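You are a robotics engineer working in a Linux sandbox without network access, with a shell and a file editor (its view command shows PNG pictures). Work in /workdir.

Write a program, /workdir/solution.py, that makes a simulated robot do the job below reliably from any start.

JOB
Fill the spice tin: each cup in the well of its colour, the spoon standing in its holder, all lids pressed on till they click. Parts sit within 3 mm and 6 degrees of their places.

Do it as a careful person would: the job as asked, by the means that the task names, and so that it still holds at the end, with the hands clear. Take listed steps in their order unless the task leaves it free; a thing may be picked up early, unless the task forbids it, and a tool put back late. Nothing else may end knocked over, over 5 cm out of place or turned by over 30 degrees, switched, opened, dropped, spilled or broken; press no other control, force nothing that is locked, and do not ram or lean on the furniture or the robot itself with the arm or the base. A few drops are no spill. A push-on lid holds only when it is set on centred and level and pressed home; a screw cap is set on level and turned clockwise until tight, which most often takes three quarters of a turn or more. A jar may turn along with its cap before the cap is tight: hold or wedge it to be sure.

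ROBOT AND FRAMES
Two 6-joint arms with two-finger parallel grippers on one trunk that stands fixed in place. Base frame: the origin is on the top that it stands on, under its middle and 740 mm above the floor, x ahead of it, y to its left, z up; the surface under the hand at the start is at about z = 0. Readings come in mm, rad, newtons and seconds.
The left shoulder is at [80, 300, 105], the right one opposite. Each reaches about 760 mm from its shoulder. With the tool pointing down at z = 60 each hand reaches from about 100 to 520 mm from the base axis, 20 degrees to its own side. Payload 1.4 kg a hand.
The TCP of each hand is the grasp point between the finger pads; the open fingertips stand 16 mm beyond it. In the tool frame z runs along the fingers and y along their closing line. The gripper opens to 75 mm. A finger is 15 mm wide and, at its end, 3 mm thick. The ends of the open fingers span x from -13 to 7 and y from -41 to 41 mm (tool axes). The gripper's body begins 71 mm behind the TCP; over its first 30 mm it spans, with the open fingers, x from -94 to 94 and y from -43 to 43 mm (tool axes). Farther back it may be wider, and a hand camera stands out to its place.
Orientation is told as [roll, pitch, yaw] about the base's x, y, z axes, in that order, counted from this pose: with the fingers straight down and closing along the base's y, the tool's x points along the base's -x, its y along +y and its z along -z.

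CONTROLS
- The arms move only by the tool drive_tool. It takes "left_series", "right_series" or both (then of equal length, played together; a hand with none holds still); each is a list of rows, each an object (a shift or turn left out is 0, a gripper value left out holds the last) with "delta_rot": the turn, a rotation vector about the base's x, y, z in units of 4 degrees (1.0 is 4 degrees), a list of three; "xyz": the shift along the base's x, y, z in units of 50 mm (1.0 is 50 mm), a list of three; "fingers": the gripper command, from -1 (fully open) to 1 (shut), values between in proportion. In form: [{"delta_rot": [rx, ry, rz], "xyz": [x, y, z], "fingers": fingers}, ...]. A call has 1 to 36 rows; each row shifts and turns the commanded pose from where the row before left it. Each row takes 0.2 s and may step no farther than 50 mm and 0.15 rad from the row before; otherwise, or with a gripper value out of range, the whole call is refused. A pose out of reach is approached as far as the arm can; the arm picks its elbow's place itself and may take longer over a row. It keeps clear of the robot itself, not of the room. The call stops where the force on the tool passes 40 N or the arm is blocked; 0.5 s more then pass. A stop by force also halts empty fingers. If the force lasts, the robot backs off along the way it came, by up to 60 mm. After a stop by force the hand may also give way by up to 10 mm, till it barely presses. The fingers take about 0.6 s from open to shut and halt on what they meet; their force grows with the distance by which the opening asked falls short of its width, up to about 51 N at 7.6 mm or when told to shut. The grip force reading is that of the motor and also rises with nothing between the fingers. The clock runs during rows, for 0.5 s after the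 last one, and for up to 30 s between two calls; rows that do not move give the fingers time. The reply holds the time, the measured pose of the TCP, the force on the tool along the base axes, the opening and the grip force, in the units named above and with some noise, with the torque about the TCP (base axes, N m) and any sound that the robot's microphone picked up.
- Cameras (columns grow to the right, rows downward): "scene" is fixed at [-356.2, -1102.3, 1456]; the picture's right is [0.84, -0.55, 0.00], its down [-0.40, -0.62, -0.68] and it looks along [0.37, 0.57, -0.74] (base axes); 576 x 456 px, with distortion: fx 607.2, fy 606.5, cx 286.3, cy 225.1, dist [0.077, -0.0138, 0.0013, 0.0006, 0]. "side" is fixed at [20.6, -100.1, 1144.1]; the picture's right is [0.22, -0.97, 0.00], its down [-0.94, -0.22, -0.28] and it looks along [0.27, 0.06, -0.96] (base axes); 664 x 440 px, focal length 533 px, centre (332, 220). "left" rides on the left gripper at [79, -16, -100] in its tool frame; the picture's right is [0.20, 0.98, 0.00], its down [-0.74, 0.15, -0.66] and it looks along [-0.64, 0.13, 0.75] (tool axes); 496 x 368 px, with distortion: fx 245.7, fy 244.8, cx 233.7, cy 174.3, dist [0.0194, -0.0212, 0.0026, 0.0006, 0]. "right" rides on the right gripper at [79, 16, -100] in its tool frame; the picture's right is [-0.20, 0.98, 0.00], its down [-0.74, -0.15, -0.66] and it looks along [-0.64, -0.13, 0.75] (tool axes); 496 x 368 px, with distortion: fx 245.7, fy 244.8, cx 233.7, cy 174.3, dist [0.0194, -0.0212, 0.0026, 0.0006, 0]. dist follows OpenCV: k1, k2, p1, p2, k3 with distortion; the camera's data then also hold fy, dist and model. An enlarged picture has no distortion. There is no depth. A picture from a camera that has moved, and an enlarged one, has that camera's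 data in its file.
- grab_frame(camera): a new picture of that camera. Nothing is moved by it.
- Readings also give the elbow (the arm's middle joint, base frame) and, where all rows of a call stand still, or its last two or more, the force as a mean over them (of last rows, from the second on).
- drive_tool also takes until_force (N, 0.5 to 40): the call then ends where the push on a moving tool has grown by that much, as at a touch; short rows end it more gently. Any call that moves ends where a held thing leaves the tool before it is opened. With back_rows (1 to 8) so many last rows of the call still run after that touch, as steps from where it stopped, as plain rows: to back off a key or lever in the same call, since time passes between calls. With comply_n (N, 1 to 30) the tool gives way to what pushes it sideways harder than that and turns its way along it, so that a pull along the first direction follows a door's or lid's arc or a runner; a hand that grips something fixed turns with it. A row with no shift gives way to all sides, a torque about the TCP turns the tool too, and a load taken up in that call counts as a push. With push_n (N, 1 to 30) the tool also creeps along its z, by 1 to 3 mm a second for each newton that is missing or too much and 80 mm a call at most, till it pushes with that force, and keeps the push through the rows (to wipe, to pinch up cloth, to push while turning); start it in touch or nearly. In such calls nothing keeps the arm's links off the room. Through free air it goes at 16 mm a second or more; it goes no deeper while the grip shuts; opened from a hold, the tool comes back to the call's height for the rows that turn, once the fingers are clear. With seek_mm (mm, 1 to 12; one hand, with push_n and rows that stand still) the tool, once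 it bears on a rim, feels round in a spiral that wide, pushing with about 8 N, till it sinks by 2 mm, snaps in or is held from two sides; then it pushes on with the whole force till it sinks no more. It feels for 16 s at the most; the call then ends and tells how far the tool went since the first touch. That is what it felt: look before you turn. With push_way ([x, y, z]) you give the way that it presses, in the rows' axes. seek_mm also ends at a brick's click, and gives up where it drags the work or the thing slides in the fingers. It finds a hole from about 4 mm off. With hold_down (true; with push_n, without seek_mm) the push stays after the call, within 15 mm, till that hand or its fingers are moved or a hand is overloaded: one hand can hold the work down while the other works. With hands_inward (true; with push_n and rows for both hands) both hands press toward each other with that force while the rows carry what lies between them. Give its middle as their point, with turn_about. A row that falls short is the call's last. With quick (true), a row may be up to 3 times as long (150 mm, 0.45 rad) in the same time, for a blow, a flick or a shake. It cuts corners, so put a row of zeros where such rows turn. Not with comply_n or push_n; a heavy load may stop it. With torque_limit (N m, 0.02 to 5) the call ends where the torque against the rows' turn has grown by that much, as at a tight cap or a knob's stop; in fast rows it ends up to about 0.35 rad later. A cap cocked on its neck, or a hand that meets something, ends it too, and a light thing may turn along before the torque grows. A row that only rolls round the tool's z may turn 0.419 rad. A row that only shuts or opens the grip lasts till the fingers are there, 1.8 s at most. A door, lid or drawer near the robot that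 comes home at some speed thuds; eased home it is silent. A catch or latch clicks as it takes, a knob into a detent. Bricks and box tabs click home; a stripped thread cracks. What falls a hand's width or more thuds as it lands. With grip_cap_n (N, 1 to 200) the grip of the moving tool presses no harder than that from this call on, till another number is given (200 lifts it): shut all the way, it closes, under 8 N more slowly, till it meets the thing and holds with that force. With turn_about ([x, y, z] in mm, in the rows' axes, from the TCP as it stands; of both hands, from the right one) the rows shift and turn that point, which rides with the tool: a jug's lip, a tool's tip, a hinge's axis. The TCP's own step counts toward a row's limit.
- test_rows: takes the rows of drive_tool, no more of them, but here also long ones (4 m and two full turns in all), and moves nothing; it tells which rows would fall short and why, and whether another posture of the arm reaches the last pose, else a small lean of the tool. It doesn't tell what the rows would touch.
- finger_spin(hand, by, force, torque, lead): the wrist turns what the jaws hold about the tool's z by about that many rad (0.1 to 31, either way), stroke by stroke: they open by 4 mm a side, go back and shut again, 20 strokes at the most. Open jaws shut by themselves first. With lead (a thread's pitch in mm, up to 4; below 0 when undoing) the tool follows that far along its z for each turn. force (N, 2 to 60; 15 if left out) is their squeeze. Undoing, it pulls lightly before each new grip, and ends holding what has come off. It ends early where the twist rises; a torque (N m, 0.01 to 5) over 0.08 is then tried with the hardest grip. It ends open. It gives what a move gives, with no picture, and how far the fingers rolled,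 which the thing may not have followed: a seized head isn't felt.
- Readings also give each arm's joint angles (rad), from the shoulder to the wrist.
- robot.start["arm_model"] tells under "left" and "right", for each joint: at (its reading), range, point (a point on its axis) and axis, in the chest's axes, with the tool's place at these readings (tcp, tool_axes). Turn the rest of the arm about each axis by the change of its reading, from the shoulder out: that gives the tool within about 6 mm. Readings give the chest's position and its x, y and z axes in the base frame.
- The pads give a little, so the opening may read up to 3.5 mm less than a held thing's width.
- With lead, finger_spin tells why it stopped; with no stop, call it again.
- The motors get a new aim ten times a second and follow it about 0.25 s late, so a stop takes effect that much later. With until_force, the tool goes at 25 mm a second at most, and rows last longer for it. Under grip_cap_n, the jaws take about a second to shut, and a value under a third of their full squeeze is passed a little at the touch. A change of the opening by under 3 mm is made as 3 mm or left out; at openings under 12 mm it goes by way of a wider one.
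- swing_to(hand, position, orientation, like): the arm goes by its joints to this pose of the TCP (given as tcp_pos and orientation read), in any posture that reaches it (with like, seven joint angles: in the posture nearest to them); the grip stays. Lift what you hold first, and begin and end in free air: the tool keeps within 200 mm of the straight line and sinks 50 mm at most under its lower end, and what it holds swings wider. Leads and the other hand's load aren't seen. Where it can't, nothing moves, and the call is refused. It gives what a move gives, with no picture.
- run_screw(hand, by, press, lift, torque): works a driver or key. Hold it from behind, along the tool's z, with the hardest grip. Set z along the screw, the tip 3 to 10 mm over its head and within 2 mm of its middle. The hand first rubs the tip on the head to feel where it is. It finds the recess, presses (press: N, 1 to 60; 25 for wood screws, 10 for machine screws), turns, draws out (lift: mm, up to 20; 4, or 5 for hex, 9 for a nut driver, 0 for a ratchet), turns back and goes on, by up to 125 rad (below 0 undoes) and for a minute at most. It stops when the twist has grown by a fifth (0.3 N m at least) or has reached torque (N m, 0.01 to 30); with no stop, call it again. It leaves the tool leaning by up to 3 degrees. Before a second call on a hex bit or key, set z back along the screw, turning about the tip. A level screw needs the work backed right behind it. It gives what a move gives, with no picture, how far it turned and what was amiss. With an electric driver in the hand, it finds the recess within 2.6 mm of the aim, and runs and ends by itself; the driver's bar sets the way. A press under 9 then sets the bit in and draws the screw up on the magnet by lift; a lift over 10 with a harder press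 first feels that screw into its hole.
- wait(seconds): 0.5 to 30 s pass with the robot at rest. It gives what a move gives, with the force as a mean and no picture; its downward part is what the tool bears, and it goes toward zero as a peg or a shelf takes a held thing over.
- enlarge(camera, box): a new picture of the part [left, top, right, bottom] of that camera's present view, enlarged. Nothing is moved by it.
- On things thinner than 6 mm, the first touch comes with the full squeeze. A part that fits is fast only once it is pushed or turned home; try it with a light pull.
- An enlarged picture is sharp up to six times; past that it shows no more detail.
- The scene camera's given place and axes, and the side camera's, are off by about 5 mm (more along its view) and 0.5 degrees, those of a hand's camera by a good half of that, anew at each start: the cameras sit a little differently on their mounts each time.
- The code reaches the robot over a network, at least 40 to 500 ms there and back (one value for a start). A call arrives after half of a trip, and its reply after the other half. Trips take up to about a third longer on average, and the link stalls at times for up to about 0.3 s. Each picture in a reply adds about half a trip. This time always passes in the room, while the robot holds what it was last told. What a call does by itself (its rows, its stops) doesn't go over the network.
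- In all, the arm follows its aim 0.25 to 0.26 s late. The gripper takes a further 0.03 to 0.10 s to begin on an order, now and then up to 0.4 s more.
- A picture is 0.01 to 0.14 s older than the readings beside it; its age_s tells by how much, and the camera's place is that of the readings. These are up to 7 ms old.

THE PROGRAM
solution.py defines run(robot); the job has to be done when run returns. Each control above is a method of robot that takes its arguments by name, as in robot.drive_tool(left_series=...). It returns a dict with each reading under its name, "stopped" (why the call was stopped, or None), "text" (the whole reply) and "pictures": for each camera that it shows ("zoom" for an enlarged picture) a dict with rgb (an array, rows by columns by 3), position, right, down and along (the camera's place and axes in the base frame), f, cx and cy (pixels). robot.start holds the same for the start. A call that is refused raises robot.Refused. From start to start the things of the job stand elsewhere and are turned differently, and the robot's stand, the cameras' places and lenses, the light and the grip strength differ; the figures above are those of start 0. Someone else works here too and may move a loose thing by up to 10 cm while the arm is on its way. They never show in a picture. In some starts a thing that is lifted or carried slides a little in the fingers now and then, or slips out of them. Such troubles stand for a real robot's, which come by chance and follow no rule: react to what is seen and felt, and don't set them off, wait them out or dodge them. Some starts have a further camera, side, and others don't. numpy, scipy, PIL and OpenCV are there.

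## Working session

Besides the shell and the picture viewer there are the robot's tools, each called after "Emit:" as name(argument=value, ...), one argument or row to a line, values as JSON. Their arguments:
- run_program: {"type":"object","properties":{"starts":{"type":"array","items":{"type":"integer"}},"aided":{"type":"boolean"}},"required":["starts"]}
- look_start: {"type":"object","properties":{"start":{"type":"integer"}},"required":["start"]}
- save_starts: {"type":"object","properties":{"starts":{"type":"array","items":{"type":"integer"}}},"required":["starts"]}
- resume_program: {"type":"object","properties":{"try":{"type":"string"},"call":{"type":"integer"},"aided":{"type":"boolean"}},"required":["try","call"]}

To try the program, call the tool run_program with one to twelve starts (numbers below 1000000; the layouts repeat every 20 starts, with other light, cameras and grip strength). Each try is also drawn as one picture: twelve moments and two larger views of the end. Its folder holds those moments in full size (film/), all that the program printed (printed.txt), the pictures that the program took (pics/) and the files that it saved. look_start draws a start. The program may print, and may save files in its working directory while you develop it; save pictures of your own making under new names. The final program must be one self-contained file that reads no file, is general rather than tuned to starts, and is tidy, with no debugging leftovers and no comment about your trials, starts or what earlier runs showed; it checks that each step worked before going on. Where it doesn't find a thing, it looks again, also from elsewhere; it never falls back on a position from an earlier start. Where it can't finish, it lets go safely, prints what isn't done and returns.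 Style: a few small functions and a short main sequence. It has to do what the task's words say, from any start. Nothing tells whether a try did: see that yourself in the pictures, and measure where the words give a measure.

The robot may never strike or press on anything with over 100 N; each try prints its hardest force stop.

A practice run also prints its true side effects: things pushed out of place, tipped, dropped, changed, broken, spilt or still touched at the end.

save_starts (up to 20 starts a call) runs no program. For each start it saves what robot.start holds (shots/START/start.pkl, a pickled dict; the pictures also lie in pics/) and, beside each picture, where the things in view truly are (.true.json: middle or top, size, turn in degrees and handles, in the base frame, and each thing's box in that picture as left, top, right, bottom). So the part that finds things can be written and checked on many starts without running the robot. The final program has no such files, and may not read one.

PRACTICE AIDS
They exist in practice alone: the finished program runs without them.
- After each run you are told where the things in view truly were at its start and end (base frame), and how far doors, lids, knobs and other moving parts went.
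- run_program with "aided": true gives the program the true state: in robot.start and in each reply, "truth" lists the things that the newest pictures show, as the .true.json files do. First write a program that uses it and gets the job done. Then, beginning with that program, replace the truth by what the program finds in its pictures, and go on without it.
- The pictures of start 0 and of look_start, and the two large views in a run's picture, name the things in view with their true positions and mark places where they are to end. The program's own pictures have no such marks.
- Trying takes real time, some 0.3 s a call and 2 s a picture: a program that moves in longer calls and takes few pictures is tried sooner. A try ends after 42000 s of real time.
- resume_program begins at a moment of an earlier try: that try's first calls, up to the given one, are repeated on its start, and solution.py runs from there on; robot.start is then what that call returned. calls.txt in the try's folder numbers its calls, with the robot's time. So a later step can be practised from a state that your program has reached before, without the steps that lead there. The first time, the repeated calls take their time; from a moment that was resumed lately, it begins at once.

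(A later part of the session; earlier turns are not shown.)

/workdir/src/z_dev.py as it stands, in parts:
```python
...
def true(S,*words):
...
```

```bash
cd /workdir && cat src/d_sight.py src/e_spot.py
```

```text
# ---------------------------------------------------------------- pictures

class View(Body):
    """A picture from a hand's camera. It is good for as long as that hand stands still."""

    def __init__(self, arm, picture):
        axes = Rotation.from_matrix(np.array([picture[key] for key in ("right", "down", "along")]).T).as_matrix()
        super().__init__((picture["position"] - arm.read_tcp) @ arm.read_axes + arm.mount,
                         arm.read_axes.T @ axes, arm)
        self.focal = np.array([picture["f"], picture.get("fy", picture["f"])])
        self.centre = np.array([picture["cx"], picture["cy"]]) - 0.5
        self.rgb = picture["rgb"].astype(np.float32) / 255
        self.size = self.rgb.shape[1::-1]
        if "dist" in picture:
            lens = np.vstack([np.c_[np.diag(self.focal), self.centre], UP])
            maps = cv2.initUndistortRectifyMap(lens, np.array(picture["dist"]), None, lens, self.size, cv2.CV_32F)
            self.rgb = np.clip(cv2.remap(self.rgb, *maps, cv2.INTER_CUBIC, borderMode=cv2.BORDER_REPLICATE), 0, 1)
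        self.lab = cv2.cvtColor(self.rgb, cv2.COLOR_RGB2Lab)
        self.free = self.past_hand()

    def past_hand(self):
        """Mask of the pixels that the camera's own gripper does not cover."""
        free = np.ones(self.size[::-1], np.uint8)
        finger = np.vstack([FINGER, [[7, 0, -62], [7, 30, -62], [-60, 0, -50]]])
        palm = np.array([[-60, -150, -38], [-60, 150, -38], [0, 150, -90], [0, -150, -90]])
        for part in both_fingers(finger, self.parent.width) + [palm]:
            cv2.fillConvexPoly(free, cv2.convexHull(self.pixels(self.parent.world(part)).astype(np.int32)), 0)
        rim = 2 * int(self.focal[0] / 130) + 3
        return cv2.erode(free, np.ones((rim, rim)), borderValue=0).astype(np.float32)

    def pixels(self, points):
        local = self.local(points)
        return local[..., :2] / np.maximum(local[..., 2:], 1) * self.focal + self.centre

    def shows(self, points):
        return sample(self.free, self.pixels(points)[None])[0] > 0.9


def sample(image, pixels):
    return cv2.remap(image, pixels.astype(np.float32), None, cv2.INTER_LINEAR)


def open_edges(view, thing, things):
    """The thing's edges that nothing hides in the view."""
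    eye, axes = view.pose()[0], thing.pose()[1]
    points, ways = thing.edges(thing.local(eye))
    points = thing.world(points)
    seen = view.shows(points)
    for other in things:
        seen &= ~other.hides(points, eye, -0.4 if other is thing else 0.8)
    return points[seen], ways[seen] @ axes.T


def edge_errors(view, points, ways, blur):
    """How far the picture's edges lie beside these, how sure that is, and which way that is measured."""
    local = view.local(points)
    across = unit(np.cross(ways, points - view.pose()[0]))
    spots = view.pixels(points)
    along = unit(view.pixels(points + 0.1 * ways) - spots)
    normal = along[:, ::-1] * [1, -1]
    scale = ((view.pixels(points + 0.1 * across) - spots) * normal).sum(1) / 0.1      # pixels to a mm
    spread = np.maximum(blur * np.abs(scale), 0.6)[:, None]
    steps = np.arange(-(3 * spread.max() + 2).round(), 3 * spread.max() + 2, 0.5)
    lines = spots[:, None] + steps[:, None] * normal[:, None]
    colours = sum(sample(view.lab, lines + k * along[:, None]) for k in (-1, 0, 1)) / 3
    slope = 2 * np.linalg.norm(gaussian_filter1d(colours, 1.2, axis=1, order=1), axis=2)
    left, middle, right = slope[:, :-2], slope[:, 1:-1], slope[:, 2:]
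    peak = (middle > left) & (middle >= right) & (sample(view.free, lines[:, 1:-1]) > 0.9)
    where = steps[1:-1] + 0.25 * np.clip((left - right) / np.minimum(left + right - 2 * middle, -1e-6), -1, 1)
    weight = peak * middle ** 2 / (middle ** 2 + 9) * np.exp(-0.5 * (where / spread) ** 2)
    total = weight.sum(1)
    return (weight * where).sum(1) / (total + 1e-9) / scale, total / (total + 0.15), across


def fit(views, things, freedom, screens=(), blurs=(3, 2.2, 1.6, 1.2, 0.9, 0.7, 0.5, 0.4, 0.4)):
    """Move bodies till the things' edges match the views; tell for each thing how much of it matches.

    `freedom` gives, for each body that may move, how unsure its turn and its place are."""
    sure = np.concatenate([1 / (np.r_[np.radians(turn), shift] + 1e-5) ** 2 for turn, shift in freedom.values()])
    moved, support = np.zeros(len(sure)), {}
    for blur in blurs:
        normal, pull = np.diag(sure), -sure * moved
        support = {thing: np.zeros(2) for thing in things}
        for view, thing in itertools.product(views, things):
            points, ways = open_edges(view, thing, screens)
            if len(points) < 3:
                continue
            errors, weights, across = edge_errors(view, points, ways, blur)
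            support[thing] += weights.sum(), len(points)
            rows = np.hstack([(int(thing.rides_on(body)) - view.rides_on(body)) * leverage(body, points, across)
                              for body in freedom])
            weights = weights / (0.5 + blur) ** 2
            normal += rows.T @ (weights[:, None] * rows)
            pull += rows.T @ (weights * errors)
        step = np.linalg.solve(normal, pull)
        moved += step
        for body, change in zip(freedom, step.reshape(-1, 6)):
            body.axes, body.place = rot(change[:3]) @ body.axes, body.place + change[3:]
    return {thing: matched / max(count, 25) for thing, (matched, count) in support.items()}


def leverage(body, points, across):
    """How a turn and a shift of the body, in its parent's axes, move points along `across`."""
    axes = np.eye(3) if body.parent is None else body.parent.pose()[1]
    return np.hstack([np.cross(points - body.pose()[0], across) @ axes, across @ axes])


def seek(view, thing, screens, reach):
    """The shift across the line of sight, up to `reach`, that lays a thing's edges best on those of the picture."""
    points, ways = open_edges(view, thing, screens)
    if len(points) < 10:
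        return np.zeros(3)
    sight = unit(points.mean(0) - view.pose()[0])
    aside, steps = unit(np.cross(sight, UP)), np.linspace(-reach, reach, 61)
    shifts = np.array(list(itertools.product(steps, steps))) @ [aside, np.cross(aside, sight)]
    normal = 1.5 * unit(view.pixels(points + 0.1 * ways) - view.pixels(points))[:, ::-1] * [1, -1]
    spots, smooth = view.pixels(points + shifts[:, None]), cv2.GaussianBlur(view.lab, None, 1)
    strength = ((sample(smooth, spots + normal) - sample(smooth, spots - normal)) ** 2).sum(2)
    return shifts[np.argmax((strength / (strength + 50) * sample(view.free, spots)).sum(1))]


def calibrate(arm, views):
    """Find where the camera truly sits, from the outline of the fingers in pictures of different scenes."""
    view = views[-1]
    view.lab = cv2.cvtColor(np.max([each.rgb for each in views], axis=0), cv2.COLOR_RGB2Lab)
    view.free, before = np.ones_like(view.free), view.place
    fit([view], [Fingers(arm)], {view: ([0, 0, 0], [4, 4, 4])}, blurs=(5, 5, 4, 3, 2, 1.5, 1, 0.7, 0.5))
    arm.mount = arm.mount + view.place - before


# ---------------------------------------------------------------- spotting things

CELL = 1.5          # mm to a pixel of a plan
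TINTS = {"turmeric": (0.3, -1.5, -0.3), "masoor": (0.64, -0.55, -0.4), "chilli": (1.13, -0.21, -0.6),
         "urad": (0.06, -0.12, -0.33), "mustard": (0.14, -0.05, -1.6), "cumin": (0.32, -0.35, -1.05),
         "fennel": (-0.15, -0.64, -0.7), "tray": (-0.02, 0.04, -0.75), "wood": (0.3, -0.5, -0.3)}
TINT_SPREAD = np.array([0.08, 0.13, 0.25])


def tints(rgb):
    """For each pixel the logarithms of red to green, of blue to green, and of the brightness."""
    logs = np.log(rgb + 0.02)
    return np.dstack([logs[..., 0] - logs[..., 1], logs[..., 2] - logs[..., 1], logs.max(2)])


def brassiness(tint):
    """About 0.7 for brass, 0.2 for wood and 0 for steel."""
    return (-tint[..., 1] - 0.8 * tint[..., 0]) * (tint[..., 0] > 0.05)


def brass_only(view):
    """The view as a grey picture in which brass alone is bright."""
    view = copy.copy(view)
    view.lab = 100 * np.dstack([np.clip(brassiness(tints(view.rgb)), 0.3, 0.6)] * 3)
    return view


class Plan:
    """A view redrawn as from straight above, true to scale for what lies at height z."""

    def __init__(self, view, z):
        self.eye, axes = view.pose()
        steps = np.arange(-210, 210, CELL)
        middle = self.eye + 100 * unit(at_height(axes[:, 2], 0))
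        self.points = np.dstack(np.meshgrid(middle[0] + steps, middle[1] + steps, z))
        pixels = view.pixels(self.points)
        self.free = (sample(view.free, pixels) > 0.9) & (unit(self.eye - self.points)[..., 2] > 0.46)
        self.lab = sample(view.lab, pixels)
        self.tint = tints(sample(view.rgb, pixels))

    def roundness(self, radius):
        """For each place, how much of a circle round it lies on edges."""
        smooth = cv2.GaussianBlur(self.lab, None, 0.7)
        across, down = (cv2.Sobel(smooth, -1, *way) / 8 for way in ((1, 0), (0, 1)))
        xx, yy, xy = (across ** 2).sum(2), (down ** 2).sum(2), (across * down).sum(2)
        steps = CELL * np.arange(-int(radius / CELL) - 4, int(radius / CELL) + 5)
        x, y = np.meshgrid(steps, steps)
        ring = np.exp(-0.5 * ((np.hypot(x, y) - radius) / 1.5) ** 2)
        ring, twice, weight = ring / ring.sum(), 2 * np.arctan2(y, x), self.free / (xx + yy + 4)
        edge = spread((xx - yy) * weight, ring * np.cos(twice)) + spread(2 * xy * weight, ring * np.sin(twice))
        return edge / np.maximum(spread(self.free, ring), 0.6)

    def discs(self, radius):
        """Name and place of the round patches that have a spice's colour, the clearest first."""
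        score, found = self.roundness(radius), []
        cells = np.argwhere((score > 0.5) & (score == cv2.dilate(score, disc(40))))
        for cell in sorted(map(tuple, cells), key=lambda cell: -score[cell]):
            tint, around = (self.tint_near(self.points[cell], *reach) for reach in ((0, 19), (30, 38)))
            off, name = min((np.linalg.norm((tint - TINTS[name]) / TINT_SPREAD), name) for name in TINTS)
            if off < 4 and name in WELLS and np.linalg.norm((tint - around) / TINT_SPREAD) > 0.9:
                found.append((name, self.points[cell]))
        return found

    def tint_near(self, place, inner, outer):
        distance = np.linalg.norm(self.points - place, axis=2)
        tints = self.tint[self.free & (distance >= inner) & (distance < outer)]
        return np.median(tints, axis=0) if len(tints) > 120 else np.full(3, np.nan)

    def blobs(self, mask):
        """Middle, width, area, tint and surrounding tint of each patch that is wholly in view."""
        mask = cv2.morphologyEx(mask.astype(np.uint8), cv2.MORPH_OPEN, disc(4))
        depth, (count, labels) = cv2.distanceTransform(mask, cv2.DIST_L2, 5), cv2.connectedComponents(mask)
        for label in range(1, count):
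            patch = labels == label
            if self.free[patch].all():
                middle = self.points[patch].mean(0)
                yield (middle, 2 * CELL * depth[patch].max() - CELL, patch.sum() * CELL ** 2,
                       np.median(self.tint[patch], axis=0), self.tint_near(middle, 16, 26))

    def lowered(self, place, z):
        """Where the line of sight through a place on the plan meets height z."""
        return self.eye + (place - self.eye) * (z - self.eye[2]) / (place[2] - self.eye[2])


def spread(image, kernel):
    return cv2.filter2D(image.astype(np.float32), -1, kernel, borderType=cv2.BORDER_CONSTANT)


def disc(diameter):
    size = 2 * int(diameter / CELL / 2) + 1
    return cv2.getStructuringElement(cv2.MORPH_ELLIPSE, (size, size))


def spot_tin(discs):
    """The tin, from three or more coloured discs that lie as its wells do."""
    best = []
    for (name, place), (other, there) in itertools.combinations(discs, 2):
        axes = turned(bearing(there - place) - bearing(WELLS[other] - WELLS[name]))
        agree = [each for each in discs if apart(place + axes @ (WELLS[each[0]] - WELLS[name]), each[1]) < 9]
        best = max(best, agree, key=len)
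    if len(best) < 3:
        return None
    wells, places = (np.array([x + 1j * y for x, y, _ in points])
                     for points in ([WELLS[name] for name, _ in best], [place for _, place in best]))
    yaw = np.angle(np.vdot(wells - wells.mean(), places - places.mean()))
    middle = places.mean() - wells.mean() * np.exp(1j * yaw)
    return Thing("tin", TIN, [middle.real, middle.imag, 0], rot(UP * yaw))


def spot_small_things(plan):
    """Lids by their black knobs, and the spoon as a small patch that is yellower than wood."""
    found, light = [], plan.tint[..., 2]
    for place, width, area, tint, around in plan.blobs(cv2.morphologyEx(light, cv2.MORPH_BLACKHAT, disc(42)) > 0.6):
        if tint[2] < -1.5 and np.abs(tint[:2]).max() < 0.25 and tint[2] + 0.7 < around[2]:
            if 9 < width < 17.5 and area < 560:
                found.append(Thing("lid", LID, at_height(plan.lowered(place, TRAY + 17), TRAY)))
            elif 19 < width < 34 and area < 1500:
                found.insert(0, Thing("big lid", BIG_LID, at_height(plan.lowered(place, TRAY + 43), TRAY)))
    for place, width, area, tint, around in plan.blobs(brassiness(plan.tint) > 0.42):
        if width < 26 and 70 < area < 1100 and tint[1] > -1.25 and around[1] > -0.6:
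            found.append(Spoon("spoon", SPOON_IN_STAND, at_height(plan.lowered(place, TRAY + 40), TRAY)))
    return found
```

```bash
cd /workdir && cat src/f_scene.py src/g_handle.py
```

```text
# ---------------------------------------------------------------- what is where

FARTHEST = 515.0          # x of the hands' reach; what shows beyond it is drawn on the instruction sheet


class Scene:
    """What the hands' cameras have seen so far."""

    def __init__(self, robot):
        self.robot, self.things, self.tin = robot, [], None
        self.left, self.right = Arm(robot, "left"), Arm(robot, "right")
        self.homes = []              # where things stood on the left tray at first
        self.last_seen = {}          # by name: where a thing that has been lost was last seen
        self.last_look = {}          # for each arm: its place, its joints, and where it saw which loose things

    def other(self, arm):
        return self.right if arm is self.left else self.left

    def loose(self, name=None):
        return [thing for thing in self.things if thing.parent is None and name in (None, thing.name)]

    def packed(self, name=None):
        return [thing for thing in self.things
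                if thing.parent is not None and thing.rides_on(self.tin) and name in (None, thing.name)]

    def forget(self, thing):
        self.things.remove(thing)
        self.last_seen[thing.name] = thing.pose()[0]

    def frame(self, arm):
        return View(arm, self.robot.grab_frame(camera=arm.side)["pictures"][arm.side])

    def close_up(self, view, points):
        """An enlarged picture of the part of a view that holds the points, in a list; none if they fill the view."""
        pixels, size = view.pixels(points), np.array(view.size)
        half = size * max((np.ptp(pixels, axis=0) / size).max() / 2, 0.1)
        if half[0] > 0.4 * size[0]:
            return []
        middle = np.clip((pixels.min(0) + pixels.max(0)) / 2, half, size - half)
        box = [int(value) for value in np.r_[middle - half, middle + half]]
        return [View(view.parent, self.robot.enlarge(camera=view.parent.side, box=box)["pictures"]["zoom"])]

    def look(self, arm, closely=None, unsure=None):
        """Take a picture, bring the scene and the arm's pose up to date, and return the things that it shows."""
        view, before = self.frame(arm), {thing: (thing.place, thing.axes) for thing in self.loose()}
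        plain = self.spot(view)
        spotted = plain + [thing for thing in before if thing not in plain
                           and (thing is closely or apart(arm.place, thing.place) < thing.shape.radius + 20)]
        if closely in before and (closely.name == "spoon" or (closely is self.tin and closely not in plain)):
            closely.place, closely.axes = before[closely]
            self.line_up(view, closely)
        shown = spotted + self.packed() * (self.tin in spotted) + [arm.held] * bool(arm.held)
        views = [view] + (self.close_up(view, closely.corners(8)) if closely in shown else [])
        tilt = min(0.2 + 2 * np.abs(arm.q - self.last_look.get(arm, [0, 9])[1]).max(), 4)
        freedom = {arm: ([tilt, tilt, 0], [0, 0, 2 * tilt])}
        freedom.update({thing: ([0, 0, 3 * (thing.name in ("tin", "spoon"))], [6, 6, 0]) for thing in spotted})
        freedom.update({thing: ([0, 0, 0], [0.7, 0.7, 0]) for thing in self.packed() if thing.shape is CUP})
        if arm.held:
            freedom[arm.held.parent] = ([1, 1.5, 1], [2, 0.7, 2])
        if unsure:
            freedom[unsure] = ([3, 3, 0], [2, 2, 3])
        support = fit(views, shown, freedom, self.things)
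        seen = [thing for thing in shown if support[thing] > 0.4]
        if self.tin not in seen and sum(thing in seen for thing in self.packed()) > 4:
            seen.append(self.tin)
        for thing in self.loose():
            if thing not in seen and thing in before:
                thing.place, thing.axes = before[thing]
            if thing not in seen and (thing not in before or self.is_gone(thing, view, seen)):
                self.forget(thing)
        self.tin = next(iter(self.loose("tin")), None)
        self.straighten(arm, [thing for thing in seen if thing.parent is None])
        return seen

    def spot(self, view):
        """The loose things that a view seems to show, put where it shows them; new ones join the scene."""
        low, cups = Plan(view, 12), Plan(view, 46).discs(27.2)
        filled = [thing.name for thing in self.packed()]
        tin = spot_tin([each for each in low.discs(25.7) if each[0] not in filled]
                       + [each for each in cups if each[0] in filled])
        spotted = [self.enter(tin, 1000)] if tin else []
        self.tin = next(iter(self.loose("tin")), None)
        for thing in [Thing(name, CUP, at_height(place, TRAY)) for name, place in cups] + spot_small_things(low):
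            top = thing.world(UP * thing.shape.height)[None]
            known = spotted + [each for each in self.things if each.parent or each is self.tin]
            if thing.place[0] < FARTHEST and not any(
                    each.overlaps(thing) or each.hides(top, low.eye, 3)[0] for each in known):
                spotted.append(self.enter(thing, 1000 if thing.name == "spoon" else 45))
        return spotted

    def line_up(self, view, thing):
        """Shift a known thing to where a view shows it. What is left over in height goes to the hand."""
        shift = seek(brass_only(view) if thing.name == "spoon" else view, thing, self.things, 24)
        thing.place = thing.place + at_height(shift, 0)
        view.parent.adjust(-shift[2] * UP)

    def enter(self, thing, reach):
        for known in sorted(self.loose(thing.name), key=lambda each: apart(each.place, thing.place)):
            if apart(known.place, thing.place) < reach:
                known.place, known.axes = thing.place, thing.axes
                return known
        self.things.append(thing)
        return thing

    def is_gone(self, thing, view, seen):
        """Whether a thing that the view does not show ought to have been in it."""
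        points, eye = thing.corners(3), view.pose()[0]
        plain = (unit(eye - thing.place)[2] > 0.7 and view.shows(points).all()
                 and not any(each.hides(points, eye, 3).any() for each in self.things if each is not thing))
        return thing is not self.tin and (plain or any(each.overlaps(thing) for each in seen))

    def straighten(self, arm, seen):
        """Correct the hand's yaw by how standing things seem to drift sideways as it travels."""
        was, _, places = self.last_look.get(arm, (None, None, {}))
        drifts = [thing.place - places[thing] for thing in seen if thing in places]
        if drifts and np.linalg.norm(np.median(drifts, axis=0)) < 4 + 0.1 * apart(arm.place, was):
            sideways = np.cross(UP, arm.place - was)
            gain = arm.yaw_doubt / (arm.yaw_doubt * sideways @ sideways + 3.0 ** 2)
            turn = rot(UP * gain * (sideways @ np.median(drifts, axis=0)))
            arm.yaw_doubt = arm.yaw_doubt * (1 - gain * sideways @ sideways) + 0.002 ** 2
            for body in [arm] + seen:
                body.place, body.axes = arm.place + turn @ (body.place - arm.place), turn @ body.axes
        arm.learn()
        self.last_look[arm] = arm.place, arm.q, {thing: thing.place for thing in seen}


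# ---------------------------------------------------------------- planning a grasp

CARRY = 72.0        # height of a carried thing's foot: above all that stands about
CLEAR = 92.0        # least height of the TCP on its way about
LEANS = ((10, 15, 20), (25,), (30,), (35,))      # of the fingers; the first are preferred
ANY_LEAN = sum(LEANS, ())
# The pinch point in the tool frame, the tool's axes at the start and at the goal, and where the thing stood.
Grasp = collections.namedtuple("Grasp", "arm pad take leave start")


def hand_points(arm, opening):
    """Points on the outside of the fingers, the palm and the camera, in the tool frame."""
    z = np.array([16.5, 12, 8, 4, 0, -5, -11, -20, -30, -40])
    far, thick = -5.7 - 0.8 * (16 - z), np.interp(-z, -FINGER[3:, 2], FINGER[3:, 1])
    finger = np.vstack([np.c_[7.3 + part * (far - 7.3), thick * share, z]
                        for part, share in ((0, 0), (0, 1), (0.5, 1), (1, 0.7))])
    corners = np.array(list(itertools.product((-1, 0, 1), repeat=3)))
    camera = [79, -16 if arm.side == "left" else 16, -100] + 14 * corners
    return np.vstack(both_fingers(finger, opening) + [camera, [0, 0, -80] + corners * [40, 45, 15]])


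def best_axes(scene, arm, thing, foot, lean, pad, opening, enough, yaw=None):
    """The reachable way to hold the thing at `foot` that leaves the hand most room, and that room.

    The fingers lean away from the arm's base or across that way; given `yaw`, roughly toward that."""
    if apart(foot, arm.chain.base) > 450 + 5 * lean:
        return None, -np.inf
    pinch, hand, options = foot + UP * thing.shape.grip[0], hand_points(arm, opening) - pad, []
    near = [each for each in scene.things if each is not thing and apart(each.pose()[0], foot) < 170 + each.shape.radius]
    for turn in range(-90, 91, 6) if yaw is None else range(-36, 37, 6):
        axes = tool_axes(turn + (bearing(foot - arm.chain.base) if yaw is None else yaw), lean)
        points = pinch + hand @ axes.T
        room = min([each.gap(points) for each in near] + [points[:, 2].min() + 10, enough,
                   np.linalg.norm((points - arm.chain.base)[:, :2], axis=1).min() - 62])
        options.append((room - abs(turn) / 50, room, axes))
    for _, room, axes in sorted(options, key=lambda option: -option[0])[:20]:
        tcp = pinch - axes @ pad
        if all(arm.reaches(tcp + UP * rise, axes) for rise in (CARRY + 8 - foot[2], 0)):
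            return axes, room
    return None, -np.inf


def plan_grasp(scene, arm, thing, start, goal, leans, yaw=None):
    """How the arm can take the thing at `start` and set it down at `goal`; None if it cannot."""
    pads, plans = thing.shape.grip[2], []
    for lean, (x, z) in itertools.product(leans, pads):
        pad = np.array([x, 0, z])
        leave, room = best_axes(scene, arm, thing, goal, lean, pad, thing.shape.grip[1] + 5, 6)
        take, space = best_axes(scene, arm, thing, start, lean, pad, open_for(thing), 12, yaw)
        score = min(room, space / 2) - (lean - leans[0]) / 6 - pads.index((x, z)) / 3
        if room > 0.5 and space > 3:
            plans.append((score, Grasp(arm, pad, take, leave, start)))
            if score > 4:
                break
    return max(plans, key=lambda plan: plan[0], default=(0, None))[1]


def open_for(thing):
    return min(thing.shape.grip[1] + 26, FULL_OPEN)


def room_at(scene, thing, place):
    """How far the thing would be from all others, if it stood there."""
    return min(apart(place, each.place) - each.shape.radius - thing.shape.radius
               for each in scene.loose() if each is not thing)


# ---------------------------------------------------------------- handling

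def park(scene, arm):
    place = np.array([300.0, 420.0 if arm is scene.left else -450.0, 140.0])
    if np.linalg.norm(arm.place - place) > 30:
        arm.swing(place, tool_axes(0, 10))


def make_way(scene, arm):
    park(scene, scene.other(arm))


def expect(scene, arm, thing, closely=None):
    """Look, and make sure that the thing is still about where it was."""
    was = thing.pose()[0]
    if thing not in scene.look(arm, closely) and thing in scene.loose():
        scene.forget(thing)
    if thing not in scene.things or apart(thing.pose()[0], was) > 25:
        raise Trouble(f"the {thing.name} is not where it was")


def holds(arm, thing):
    return -4 < arm.width - thing.shape.grip[1] < 3


def pick(scene, thing, grasp):
    arm, height = grasp.arm, thing.shape.grip[0]

    def tcp():
        return thing.pose()[0] + UP * height - grasp.take @ grasp.pad

    make_way(scene, arm)
    top = max(CLEAR - tcp()[2], CARRY - thing.pose()[0][2])
    arm.swing(tcp() + UP * top, grasp.take, opening=open_for(thing))
    expect(scene, arm, thing, thing)
    for _ in range(5):
        arm.land(tcp() + UP * 18, grasp.take, top - 28)
        expect(scene, arm, thing, thing)
        miss = (arm.place - tcp()) @ turned(yaw_of(arm.axes))
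        note("over", thing.name, miss)
        if (np.abs(miss[:2]) < [1.8, 2.5]).all():
            break
    arm.lift(tcp()[2] - arm.place[2])
    note("down", (arm.place - tcp()) @ turned(yaw_of(arm.axes)))
    if np.linalg.norm(arm.place - tcp()) > 3.5:
        arm.settle(tcp(), grasp.take, top - 10, 1.5)
    arm.grip(0, grip_cap_n=30 if thing.shape is CUP else 200)
    if not holds(arm, thing):
        arm.grip(open_for(thing))
        raise Trouble(f"the fingers missed the {thing.name}")
    hold(thing, grasp)
    scene.look(arm, thing)
    note("gripped", arm.width, thing.parent.place - grasp.pad, np.degrees(rotvec(thing.parent.axes)))
    arm.lift(CARRY - thing.pose()[0][2])
    check_hold(scene, arm)
    note("lifted", thing.parent.place - grasp.pad, np.degrees(rotvec(thing.parent.axes)))


def hold(thing, grasp):
    """From now on the thing rides between the arm's fingers."""
    arm = grasp.arm
    pinch = Body(arm.local(thing.world(UP * thing.shape.grip[0])), parent=arm)
    thing.attach(pinch)
    pinch.place[1] = 0
    pinch.axes = rot(np.cross(thing.axes[:, 2], thing.axes[:, 2] * [1, 0, 1]))
    if isinstance(thing, Spoon):         # the pinch turns its bowl flat to the pads
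        thing.shape, thing.axes = SPOON, thing.axes @ turned(wrap(yaw_of(arm.axes) + 90 - yaw_of(thing.pose()[1]), 180))
    arm.held, arm.grasp = thing, grasp


def check_hold(scene, arm, target=None):
    """Look, and make sure that the held thing is still held, and that its target shows."""
    seen = scene.look(arm, target and arm.held)
    if arm.held not in seen or not holds(arm, arm.held):
        raise Trouble(f"the {arm.held.name} is no longer held properly")
    if target and target not in seen:
        raise Trouble(f"the {target.name} is not where it was")


def holding_pose(arm, foot, axes):
    """The tool pose, close to `axes`, in which the held thing stands upright on `foot`."""
    place, own = arm.held.pose()
    axes = rot(np.cross(axes @ arm.axes.T @ own[:, 2], UP)) @ axes
    return foot - axes @ arm.local(place), axes


def let_go(arm, parent, opening):
    arm.grip(opening)
    arm.held.attach(parent)
    arm.held = None


def rise_clear(scene, arm):
    """Raise the fingertips above all that stands about."""
    height = max([CLEAR] + [thing.pose()[0][2] + thing.shape.height + 32 for thing in scene.packed()])
    if arm.place[2] < height:
        arm.lift(height + 3 - arm.place[2])


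def set_down(scene, arm, foot, axes):
    """Stand the held thing on the tray, at about `foot`."""
    thing = arm.held
    arm.swing(*holding_pose(arm, at_height(foot, CARRY + 3), axes))
    scene.look(arm)
    places = [at_height(foot, TRAY) + [x, y, 0] for x, y in itertools.product(range(-12, 13, 3), repeat=2)]
    foot = max(places, key=lambda place: min(room_at(scene, thing, place), 14) - apart(place, foot) / 10)
    if room_at(scene, thing, foot) < 4:
        raise Trouble(f"there is no room for the {thing.name}")
    arm.land(*holding_pose(arm, foot - 3 * UP, axes), CARRY - TRAY)
    let_go(arm, None, open_for(thing))
    thing.place, thing.axes = at_height(thing.place, TRAY), turned(yaw_of(thing.axes))
    rise_clear(scene, arm)
    expect(scene, arm, thing)


def insert(scene, grasp, base, seat, depth, within, look):
    """Lower the held thing on to its seat, a place in the frame of `base` that lies `depth` below its mouth."""
    arm = grasp.arm

    def miss():
        return arm.held.pose()[0] - base.world(seat)

    for attempt in range(8):
        above = base.world(seat) + UP * (depth + 6)
        arm.settle(*holding_pose(arm, above, grasp.leave), CARRY - above[2], 0.7 * within)
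        note("settled", miss())
        look()
        note("mouth", miss(), np.degrees(arm.held.pose()[1][:2, 2]), true(scene, arm.held.name))
        if np.hypot(*miss()[:2]) < within * (1 + attempt / 6):
            arm.lift(-miss()[2] - 4)
            look()
            note("sunk", miss(), np.degrees(arm.held.pose()[1][:2, 2]), arm.force, true(scene, arm.held.name))
            if miss()[2] < 0.6 * depth and np.hypot(*miss()[:2]) < 3:
                return
    raise Trouble(f"the {arm.held.name} does not go in")


def carry_over(scene, grasp, goal):
    grasp.arm.swing(*holding_pose(grasp.arm, at_height(goal, CARRY + 3), grasp.leave))
    check_hold(scene, grasp.arm, scene.tin)
    note("top", grasp.arm.held.pose()[0] - goal, np.degrees(grasp.arm.held.pose()[1][:2, 2]))
```

```bash
cd /workdir && cat src/h_job.py src/m_main.py src/z_dev.py x5.py
```

```text
# ---------------------------------------------------------------- finding things

SWEEP = [(250, -270, -70), (290, -130, -70), (310, 40, -70), (330, -40, 70), (310, 150, 70), (260, 320, 70)]


def lookouts(scene, arm, shift=(0, 0)):
    """Poses from which the arm's camera overlooks its side of the table."""
    places = [(np.array([x + shift[0], arm.chain.base[1] + y + shift[1], 135]), yaw) for x, y, yaw in SWEEP]
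    return [(arm, place, tool_axes(yaw, 8)) for place, yaw in places
            if place[1] < 480 and arm.reaches(place, tool_axes(yaw, 8))]


def survey(scene):
    """Sweep each camera over the table: once to see how it sits on its hand, and back to see what is where."""
    for arm in (scene.right, scene.left):
        make_way(scene, arm)
        poses, views = lookouts(scene, arm), []
        for _, place, axes in poses[1:]:
            arm.swing(place, axes)
            views.append(scene.frame(arm))
        calibrate(arm, views)
        for _, place, axes in poses[::-1]:
            arm.swing(place, axes)
            scene.look(arm)
        note("mount", arm.mount, np.degrees(rotvec(arm.skew)), arm.shift)
    scene.homes = [thing.place for thing in scene.loose() if thing.place[1] > find(scene, "tin").place[1] + 100]
    note("survey", len(scene.things))


def find(scene, name):
    """A loose thing of that name, the nearest to the right arm. If none is known, the cameras search for one."""
    poses = [pose for arm in (scene.right, scene.left) for shift in ((0, 0), (-70, 65), (30, -60))
             for pose in lookouts(scene, arm, shift)] if not scene.loose(name) else []
    poses.sort(key=lambda pose: apart(pose[1], scene.last_seen.get(name, scene.right.place)))
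    while not scene.loose(name):
        if not poses:
            raise Trouble(f"the {name} is not to be found")
        arm, place, axes = poses.pop(0)
        make_way(scene, arm)
        arm.swing(place, axes, opening=FULL_OPEN)
        note("search", name, place, [thing.name for thing in scene.look(arm)])
    return min(scene.loose(name), key=lambda thing: apart(thing.place, scene.right.chain.base))


def bring_nearer(scene, thing, goal, leans):
    """If it helps, the left hand moves the thing to a free spot of its tray from which the right hand can take it."""
    spots = {tuple(((a + b) / 2).round()) for a, b in itertools.combinations_with_replacement(scene.homes, 2)}
    spots = [np.array(spot) for spot in spots if room_at(scene, thing, spot) > 8]
    spots.sort(key=lambda spot: apart(spot, scene.right.chain.base) - 3 * min(room_at(scene, thing, spot), 30))
    for spot in spots[:4]:
        grasp = (plan_grasp(scene, scene.right, thing, spot, goal, leans)
                 and plan_grasp(scene, scene.left, thing, thing.place, spot, ANY_LEAN))
        if grasp:
            pick(scene, thing, grasp)
            set_down(scene, scene.left, spot, grasp.leave)
            return True
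    return False


def fetch(scene, name, goal):
    """Pick a thing up with the right hand, in such a way that it can be set down at `goal`."""
    thing = find(scene, name)
    for leans in LEANS:
        grasp = plan_grasp(scene, scene.right, thing, thing.place, goal, leans)
        if grasp is None and bring_nearer(scene, thing, goal, leans):
            grasp = plan_grasp(scene, scene.right, thing, thing.place, goal, ANY_LEAN)
        if grasp:
            pick(scene, thing, grasp)
            return thing, grasp
    raise Trouble(f"there is no way to move the {name}")


# ---------------------------------------------------------------- the steps

def check_seat(scene, arm, thing, seat):
    """Draw the hand back and see that the thing sits upright at its seat, a place in its parent's frame."""
    rise_clear(scene, arm)
    seen = scene.look(arm, thing, unsure=thing)
    off, tilt = thing.place - seat, np.degrees(np.hypot(*thing.axes[:2, 2]))
    note("seated", thing.name, thing in seen, off, tilt, true(scene, thing.name))
    if thing not in seen or np.hypot(*off[:2]) > 3.5 or off[2] > 3.5 or tilt > 6:
        raise Trouble(f"the {thing.name} does not sit right")
    thing.place, thing.axes = at_height(thing.place, seat[2]), turned(yaw_of(thing.axes))


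def overlook(scene, arm, thing, point, least):
    """Look at a thing from at least so far before and above a point of it."""
    yaw = bearing(point - arm.chain.base)
    places = [at_height(point - distance * heading(yaw), np.clip(distance + 10, 145, 190)) for distance in range(least, 340, 10)]
    arm.swing(next((tcp for tcp in places if arm.reaches(tcp, tool_axes(yaw, 33))), places[-1]), tool_axes(yaw, 33))
    expect(scene, arm, thing, thing)


def watch(scene, arm, helper):
    """See the held spoon's handle and the holder from two sides, since one camera cannot tell depth finely enough."""
    spoon, tin, views = arm.held, scene.tin, [scene.frame(arm), scene.frame(helper)]
    points = np.vstack([spoon.corners(4), tin.world(HOLDER + 12 * heading(np.arange(0, 360, 30)) - 10 * UP)])
    near, far = ((scene.close_up(view, points) + [view])[0] for view in views)
    support = fit([views[1], far], [tin], {tin: ([0, 0, 1], [1, 1, 0])}, scene.things)
    pinch, handle = spoon.parent, Thing("handle", HANDLE, np.zeros(3), parent=spoon)
    for _ in range(2):
        arm.adjust(-seek(near, tin, scene.things, 10))
        was, sight = pinch.place, unit(pinch.place - near.place)
        support.update(fit([brass_only(near), brass_only(far)], [handle], {pinch: ([3] * 3, [10] * 3)}, [tin],
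                           blurs=(8, 6, 5, 4, 3, 3, 2, 2, 1, 1, 0.5)))
        deeper = sight * (sight @ (pinch.place - was))        # an error of the arm rather than of the grip
        pinch.place = pinch.place - deeper
        arm.adjust(arm.axes @ deeper)
    note("watch", np.array(list(support.values())) * 100, arm.shift)
    if min(support.values()) < 0.5 or not holds(arm, spoon):
        raise Trouble("the spoon is not seen at its holder")


def plan_spoon(scene, spoon, goal):
    """No hand can take the spoon over from the other, so one has to lean far enough to reach both ends."""
    for lean, (arm, yaw) in itertools.product(range(15, 70, 5), ((scene.left, -90), (scene.right, 90))):
        grasp = plan_grasp(scene, arm, spoon, spoon.place, goal, (lean,), yaw + yaw_of(spoon.axes))
        if grasp:
            return grasp
    raise Trouble("there is no way to move the spoon")


def fetch_spoon(scene):
    """Pick the spoon up, unless a hand holds it already."""
    for arm in (scene.left, scene.right):
        if arm.held:
            return arm.held, arm.grasp
    spoon = find(scene, "spoon")
    grasp = plan_spoon(scene, spoon, find(scene, "tin").world(HOLDER - 10 * UP))
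    make_way(scene, grasp.arm)
    overlook(scene, grasp.arm, spoon, spoon.place, 50)
    pick(scene, spoon, grasp)
    return spoon, grasp


def stand_spoon(scene):
    """One hand sets the handle into the mouth of the holder and lets it slide home; the other one watches."""
    spoon, grasp = fetch_spoon(scene)
    arm, helper, tin = grasp.arm, scene.other(grasp.arm), find(scene, "tin")
    make_way(scene, arm)
    overlook(scene, arm, tin, tin.world(HOLDER), 170)
    mouth = tin.world(HOLDER)
    arm.swing(*holding_pose(arm, at_height(mouth, CARRY + 3), grasp.leave))
    overlook(scene, helper, tin, mouth, 170)
    arm.adjust(tin.world(HOLDER) - mouth)           # both hands now count from the same mouth
    scene.last_look.pop(arm)
    arm.land(*holding_pose(arm, at_height(tin.world(HOLDER), 58), grasp.leave), CARRY - 58)
    watch(scene, arm, helper)
    short = 0.7 * heading(yaw_of(grasp.leave) - yaw_of(tin.axes))       # a tip that meets the rim slides outward
    insert(scene, grasp, tin, HOLDER - 6 * UP - short, 5, 0.9, lambda: watch(scene, arm, helper))
    let_go(arm, tin, 15)
    spoon.place = at_height(HOLDER, 12)
    rise_clear(scene, arm)
    check_seat(scene, helper, spoon, spoon.place)
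    park(scene, helper)


def seat_cup(scene, name):
    seat = WELLS[name] + UP * 4
    cup, grasp = fetch(scene, name, find(scene, "tin").world(seat))
    carry_over(scene, grasp, scene.tin.world(seat))
    insert(scene, grasp, scene.tin, seat, 7.7, 1.3, lambda: check_hold(scene, grasp.arm, scene.tin))
    let_go(grasp.arm, scene.tin, 61)
    check_seat(scene, grasp.arm, cup, seat)


def press_on(scene, name, base, seat, depth):
    """Set a lid on, let go of its knob, and press beside the knob till it clicks."""
    lid, grasp = fetch(scene, name, base.world(seat))
    arm, snaps = grasp.arm, grasp.arm.snaps
    carry_over(scene, grasp, base.world(seat))
    insert(scene, grasp, base, seat + UP, depth, 1.0, lambda: check_hold(scene, arm, scene.tin))
    let_go(arm, base, lid.shape.grip[1] + 6)
    arm.lift(-6)
    arm.press((10, 16, 22, 28, 33))
    if arm.snaps == snaps:
        raise Trouble(f"the {name} did not click")
    lid.place = at_height(lid.place, seat[2])
    check_seat(scene, arm, lid, seat)


def close_cup(scene, name):
    press_on(scene, "lid", scene.packed(name)[0], UP * 37, 4)


def close_tin(scene):
    press_on(scene, "big lid", find(scene, "tin"), UP * 41, 8)


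# ---------------------------------------------------------------- the job

def recover(scene, keep_spoon):
    """After a trouble: raise the hands, and put back what is still held."""
    for arm in (scene.left, scene.right):
        try:
            rise_clear(scene, arm)
            if arm.held and holds(arm, arm.held):
                arm.lift(max(CARRY - arm.held.pose()[0][2], 0))
                if keep_spoon and arm.held.name == "spoon":
                    continue
                set_down(scene, arm, arm.grasp.start, arm.grasp.take)
        except (Trouble, scene.robot.Refused) as trouble:
            print(f"While recovering: {trouble}")
        if arm.held:
            scene.forget(arm.held)
            arm.held = None


def persist(scene, label, step, *arguments):
    """Do a step, trying again after troubles; tell whether it got done."""
    for tries_left in range(5, -1, -1):
        try:
            step(scene, *arguments)
            note("DONE", label)
            return True
        except (Trouble, scene.robot.Refused) as trouble:
            note("TROUBLE", f"{label}: {trouble}")
            recover(scene, tries_left > 0)
    return False


def park_both(scene):
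    park(scene, scene.left)
    park(scene, scene.right)


def job_steps():
    return ([("the survey", survey), ("the spoon", stand_spoon)]
            + [(f"the {name} cup", seat_cup, name) for name in WELLS]
            + [(f"the lid of the {name} cup", close_cup, name) for name in WELLS]
            + [("the big lid", close_tin)])


def run(robot):
    scene, steps = Scene(robot), job_steps()
    while steps and persist(scene, *steps[0]):
        steps.pop(0)
    persist(scene, "parking", park_both)
    print("Not done: " + ", ".join(step[0] for step in steps) if steps else "The tin is filled and closed.")


import pickle
LOG=[]
class Spy:
    """dev only: records every call"""
    def __init__(s,robot): s.r=robot; s.start=robot.start; s.Refused=robot.Refused; s.tag=''; s.scene=None; s.n=0; s.first=0
    def __getattr__(s,name):
        f=getattr(s.r,name)
        def call(**kw):
            r=f(**kw);s.n+=1;SPY[0]=s
            st=snap(s.scene) if name=='grab_frame' and s.scene else None
            LOG.append(dict(name=name,kw=kw,tag=s.tag,r={k:v for k,v in r.items()},state=st))
            if r.get('stopped') or (name=='drive_tool' and any(w in r['text'].lower() for w in('click','sound','thud','heard'))): note('REPLY',r.get('stopped'),r.get('heard'))
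            return r
        return call
    def save(s,**extra): pickle.dump(dict(log=LOG,start=s.start,first=s.first,**extra),open('log.pkl','wb'))
SPY=[None]
def snap(S):
    ix={id(t):i for i,t in enumerate(S.things)}
    def par(t):
        p=t.parent
        return None if p is None else ix[id(p)] if id(p) in ix else (p.parent.side,p.place.copy(),p.axes.copy())
    return dict(homes=list(S.homes),things=[(t.name,t.place.copy(),t.axes.copy(),par(t)) for t in S.things],arms={a.side:(a.skew,a.shift,a.mount,a.yaw_doubt,a.slack.copy(),S.last_look.get(a,[None,None])[:2]) for a in(S.left,S.right)})
def note(*a):
    t=' '.join(map(str,['[%d]'%(SPY[0].n if SPY[0] else 0),*[np.round(x,1).tolist() if isinstance(x,(np.ndarray,float)) else x for x in a]]))
    if SPY[0]: open('notes.txt','a').write(t+'\n')
    if not SPY[0] or a[0] in('TROUBLE','END'): print(t[:150],flush=True)
def restore(S,st):
    A={'left':S.left,'right':S.right};S.things=[]
    for n,p,a,par in st['things']:
        sh={'tin':TIN,'lid':LID,'big lid':BIG_LID,'spoon':SPOON}.get(n,CUP);S.things.append(Thing(n,sh,p,a) if n!='spoon' else Spoon(n,SPOON if par is not None else SPOON_IN_STAND,p,a))
    for a in A.values(): a.held=None
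    S.homes=st.get('homes',[])
    for t,(n,p,a,par) in zip(S.things,st['things']):
        if isinstance(par,int): t.parent=S.things[par]
        elif par: t.parent=Body(par[1],par[2],A[par[0]]);A[par[0]].held=t
    S.tin=next(iter(S.loose('tin')),None)
    for s,a in A.items():
        a.skew,a.shift,a.mount,a.yaw_doubt,a.slack,ll=st['arms'][s];a.place,a.axes=a.read_tcp+a.shift,a.skew@a.read_axes
        S.last_look.pop(a,None)
        if ll is not None and ll[0] is not None: S.last_look[a]=(ll[0],ll[1],{}) if len(ll)==2 else (ll,a.q,{})
def begin(robot):
    robot=Spy(robot)
    if 'STATE' in globals(): robot.start={**STATE['start'],**robot.start};robot.n=robot.first=STATE['call']
    S=Scene(robot);robot.scene=S
    if 'STATE' in globals(): restore(S,STATE['state'])
    return robot,S
def true(S,*words):
    T=[l['r'] for l in LOG if 'truth' in l['r']]
    if not T: return ''
    T=T[-1]['truth'];tin=[t for t in T if t['name']=='round spice tin']
    if not tin: return ''
    c,A=np.array(tin[0]['centre']),turned(tin[0]['yaw']+90)
    h=[a.place for a in(S.right,S.left) if a.held]or[S.right.place]
    L=sorted([t for t in T if any(w in t['name'].replace('clear ','') for w in words) and apart(t['centre'],c)<110],key=lambda t:apart(t['centre'],h[0]))[:1]
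    return ' '.join('TRUE %s z%g t%s'%(((t['centre']-c)@A)[:2].round(1).tolist(),t['foot_top_z'][0],t.get('tilt')) for t in L)
def run(robot):
    robot,S=begin(robot)
    try:
        done=[t.name for t in S.packed()]+['lid of the '+t.parent.name for t in S.packed('lid')]+['survey']*('STATE' in globals())
        steps=[s for s in job_steps() if s[0][4:].replace(' cup','') not in done]
        while steps and persist(S,*steps[0]): steps.pop(0)
        persist(S,'parking',park_both)
        note('END',[s[0] for s in steps][:1],'snaps',S.right.snaps)
    finally: robot.save()
```

```bash
cd /workdir && ls; ls runs | tail -8; ls runs/024_start13 | head; cat dev.py show.py why.py t7.py t8.py; python - <<'E'
import json
t=json.load(open('shots/0/pics/000_side.true.json')) if __import__('os').path.exists('shots/0/pics/000_side.true.json') else None
import glob
print(glob.glob('shots/0/*')+glob.glob('shots/0/pics/*'))
E
```

```text
an1.py
an2.py
an3.py
an4.py
base.py
build.sh
dev.py
e1.py
e2.py
e3.py
ed.py
f1.py
f2.py
f3.py
f4.py
fing.pkl
fing2.pkl
k1.py
k2.py
k3.py
k4.py
k5.py
k6.py
kin.py
kin2.py
mkstate.py
mont.py
ov.py
pics
plot.py
prof.py
rec.pkl
runs
shots
show.py
solution.py
src
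start0
state.py
t1.py
t10.py
t11.py
t12.py
t13.py
t14.py
t2.py
t3.py
t4.py
t5.py
t6.py
t7.py
t8.py
t9.py
tt.py
views.pkl
vis.py
why.py
whyw.py
whyw2.py
x1.py
x2.py
x3.py
x4.py
x5.py
x6.py
023_start0
023_start1
023_start17
023_start6
024_start0
024_start13
024_start6
024_start7
calls.txt
film
film.png
log.pkl
notes.txt
pics
printed.txt
solution.py
import pickle,glob,json,sys,time
for _f in sorted(glob.glob('/workdir/src/[a-y]*.py')): exec(compile(open(_f).read(),_f,'exec'))
from plot import grid
class Fake:
    def __init__(s,start): s.start=start
def frames(run,tag=None):
    """yield (arms, side, picture, entry) along a Spy log"""
    d=pickle.load(open(f'/workdir/runs/{run}/log.pkl','rb'));F=Fake(d['start']);A={s:Arm(F,s) for s in('left','right')}
    for l in d['log']:
        r=l['r']
        if 'left_tcp_pos' in r:
            for a in A.values(): a.read(r)
        if r.get('pictures') and (tag is None or l['tag']==tag): yield A,l['kw']['camera'],list(r['pictures'].values())[0],l
def overlay(view,things,s=2,gamma=.7,others=()):
    im=cv2.resize((255*view.rgb**gamma).astype(np.uint8)[...,::-1],None,fx=s,fy=s,interpolation=cv2.INTER_CUBIC)
    for t in things:
        P,_=open_edges(view,t,list(things)+list(others))
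        for u in view.pixels(P): cv2.circle(im,(int(round((u[0]+.5)*s-.5)),int(round((u[1]+.5)*s-.5))),1 if s>2 else 0,(0,255,0),-1)
    cs,_=cv2.findContours(cv2.resize(view.free,None,fx=s,fy=s).astype(np.uint8),cv2.RETR_LIST,cv2.CHAIN_APPROX_SIMPLE);cv2.drawContours(im,cs,-1,(255,0,255),1)
    return im
def truth(n):
    T=[]
    for c in ('scene','side','left','right'):
        try: L=json.load(open(f'/workdir/shots/{n%20}/pics/000_{c}.true.json'))['things']
        except FileNotFoundError: continue
        for t in L:
            if not any(t['centre']==u['centre'] for u in T): T.append(t)
    return T
def as_things(T):
    out=[]
    for t in T:
        n=t['name'];sh=TIN if 'tin' in n.split() else LID if 'clear' in n else BIG_LID if 'big' in n else SPOON if 'spoon' in n else CUP if 'cup' in n else None
        if sh: out.append(Thing(n.split()[0] if sh is CUP else {id(TIN):'tin',id(LID):'lid',id(BIG_LID):'big lid',id(SPOON):'spoon'}[id(sh)],sh,at_height(t['centre'],t['foot_top_z'][0]),turned(t['yaw']+90)))
    return out
np.set_printoptions(precision=2,suppress=True,linewidth=170)
from dev import *
exec(open("/workdir/src/z_dev.py").read())
def looks(run):
    """replay each look: yields call number, scene, arm, views (state restored to before the look)"""
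    d=pickle.load(open(f'/workdir/runs/{run}/log.pkl','rb'));S=Scene(Fake(d['start']));A={'left':S.left,'right':S.right};L=d['log']
    for i,l in enumerate(L):
        r=l['r']
        if 'left_tcp_pos' in r:
            for a in A.values(): a.read(r)
        if l['name']=='grab_frame' and l['state']:
            def make(l=l,i=i):
                restore(S,l['state']);a=A[l['kw']['camera']];V=[View(a,l['r']['pictures'][a.side])]
                if i+1<len(L) and L[i+1]['name']=='enlarge': V.append(View(a,L[i+1]['r']['pictures']['zoom']))
                S.frame=lambda a:V[0];S.close_up=lambda v,p:V[1:]
                return S,a,V
            yield i+1+d.get('first',0),make
def focus(S,a,V):
    if len(V)<2: return None
    if len(S.packed())<2 and S.tin and np.ptp(V[1].pixels(S.tin.corners(0)),axis=0).max()<600 and V[1].shows(S.tin.world(UP*30)[None])[0]: return S.tin
    if a.held: return a.held
    return min([t for t in S.things if t.shape is not TIN],key=lambda t:np.linalg.norm(V[1].pixels(t.world(UP*t.shape.height/2))-np.array(V[1].size)/2))
if __name__=='__main__':
    out=[];want=[int(x) for x in sys.argv[4:]]
    for n,make in looks(sys.argv[1]):
        if n in want:
            S,a,V=make();seen=S.look(a,focus(S,a,V))
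            print(n,a.place,np.degrees(rotvec(a.skew)),a.shift,[(t.name,t.pose()[0].round(1).tolist()) for t in seen])
            for v in V:
                im=overlay(v,seen,float(sys.argv[3]),others=S.things);cv2.putText(im,str(n),(5,18),0,.6,(0,0,255),2);out.append(im)
    grid(out,int(sys.argv[2]),'pics/m.jpg')
# why.py scale RUN:call ...   replay looks, print supports, overlay -> pics/m.jpg
from show import *
import dev
out=[];F=dev.fit
def spy(views,things,*a,**k):
    s=F(views,things,*a,**k);print('   ',' '.join('%s %.2f%s'%(t.name[:4],v,t.pose()[0][:2].round().astype(int).tolist() if t.parent is None else '') for t,v in s.items()));spy.things=list(things);spy.ims=[overlay(v,spy.things,float(sys.argv[1]),others=S.things) for v in views];return s
dev.fit=spy
for arg in sys.argv[2:]:
    run,want=arg.split(':');run=glob.glob('/workdir/runs/'+run.replace('s','_start'))[0].split('/')[-1]
    for n,make in looks(run):
        if str(n) in want.split(','):
            S,a,V=make();print(run,n,a.side,a.place.round());seen=S.look(a,focus(S,a,V))
            for im in spy.ims: cv2.putText(im,str(n),(5,18),0,.6,(0,0,255),2);out.append(im)
grid(out,3,'pics/m.jpg')
# stats of spotted things, true vs false, over survey frames and aided runs
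from show import *
import dev
F=dev.fit;SST=dev.spot_small_things;rec=[];cur={}
def spy(views,things,*a,**k):
    s=F(views,things,*a,**k);cur['s']=s;return s
def sst(plan): cur['plan']=plan;return SST(plan)
dev.fit=spy;dev.spot_small_things=sst
def record(run,n,S,a,T):
    cur['s']={};S.look(a)
    for t,v in cur['s'].items():
        if t.parent is not None: continue
        p=t.place;ok=any(u.name==t.name and apart(u.place,p)<(40 if t.shape.radius>50 else 25) for u in T);pl=cur['plan']
        top=t.world(UP*(t.shape.grip[0] if t.shape.grip else 12));c=pl.eye+(top-pl.eye)*(12-pl.eye[2])/(top[2]-pl.eye[2])
        rec.append((run,n,a.side,t.name if t.shape is not CUP else 'cup',ok,v,p[:2],pl.tint_near(c,16,26),np.degrees(np.arcsin(unit(pl.eye-p)[2]))))
for f in sorted(glob.glob('runs/008_start*')):
    n=int(f.split('start')[1]);T=as_things(truth(n));S=None;V={'left':[],'right':[]}
    for A,s,p,l in frames(f[5:],'survey'): V[s].append(View(A[s],p))
    for s in V: calibrate(A[s],V[s])
    M={s:A[s].mount for s in A}
    for k,(A,s,p,l) in enumerate(frames(f[5:],'survey')):
        if S is None: S=Scene(A['left'].robot);S.left,S.right=A['left'],A['right']
        A[s].mount=M[s];v=View(A[s],p);S.frame=lambda a:v;record(f[5:],k,S,A[s],T)
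for run in sys.argv[1:]:
    d=pickle.load(open(f'runs/{run}/log.pkl','rb'))
    for n,make in looks(run):
        S,a,V=make()
        if n>24: record(run,n,S,a,as_things(d['log'][n-1]['r']['truth']))
pickle.dump(rec,open('rec.pkl','wb'))
from dev import *
rec=pickle.load(open('rec.pkl','rb'))
for name in('cup','lid','big lid','spoon','tin'):
    for ok in(True,False):
        R=[r for r in rec if r[3]==name and r[4]==ok]
        if not R: continue
        print(name,ok,len(R),'support',np.percentile([r[5] for r in R],[0,2,10,50,90,100]))
        if name in('lid','big lid'): print('     around',np.nanpercentile([r[7] for r in R],[0,2,50,98,100],axis=0).T.round(2).tolist())
        if not ok:
            for r in sorted(R,key=lambda r:-r[5])[:7]: print('      ',r[0],r[1],round(r[5],2),r[6].round(),r[7],round(r[8]))
['shots/0/start.pkl', 'shots/0/pics', 'shots/0/pics/000_scene.png', 'shots/0/pics/000_left.json', 'shots/0/pics/000_left.png', 'shots/0/pics/000_side.true.json', 'shots/0/pics/000_scene.json', 'shots/0/pics/000_scene.true.json', 'shots/0/pics/000_right.true.json', 'shots/0/pics/000_right.png', 'shots/0/pics/000_left.true.json', 'shots/0/pics/000_side.json', 'shots/0/pics/000_right.json', 'shots/0/pics/000_side.png']
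```

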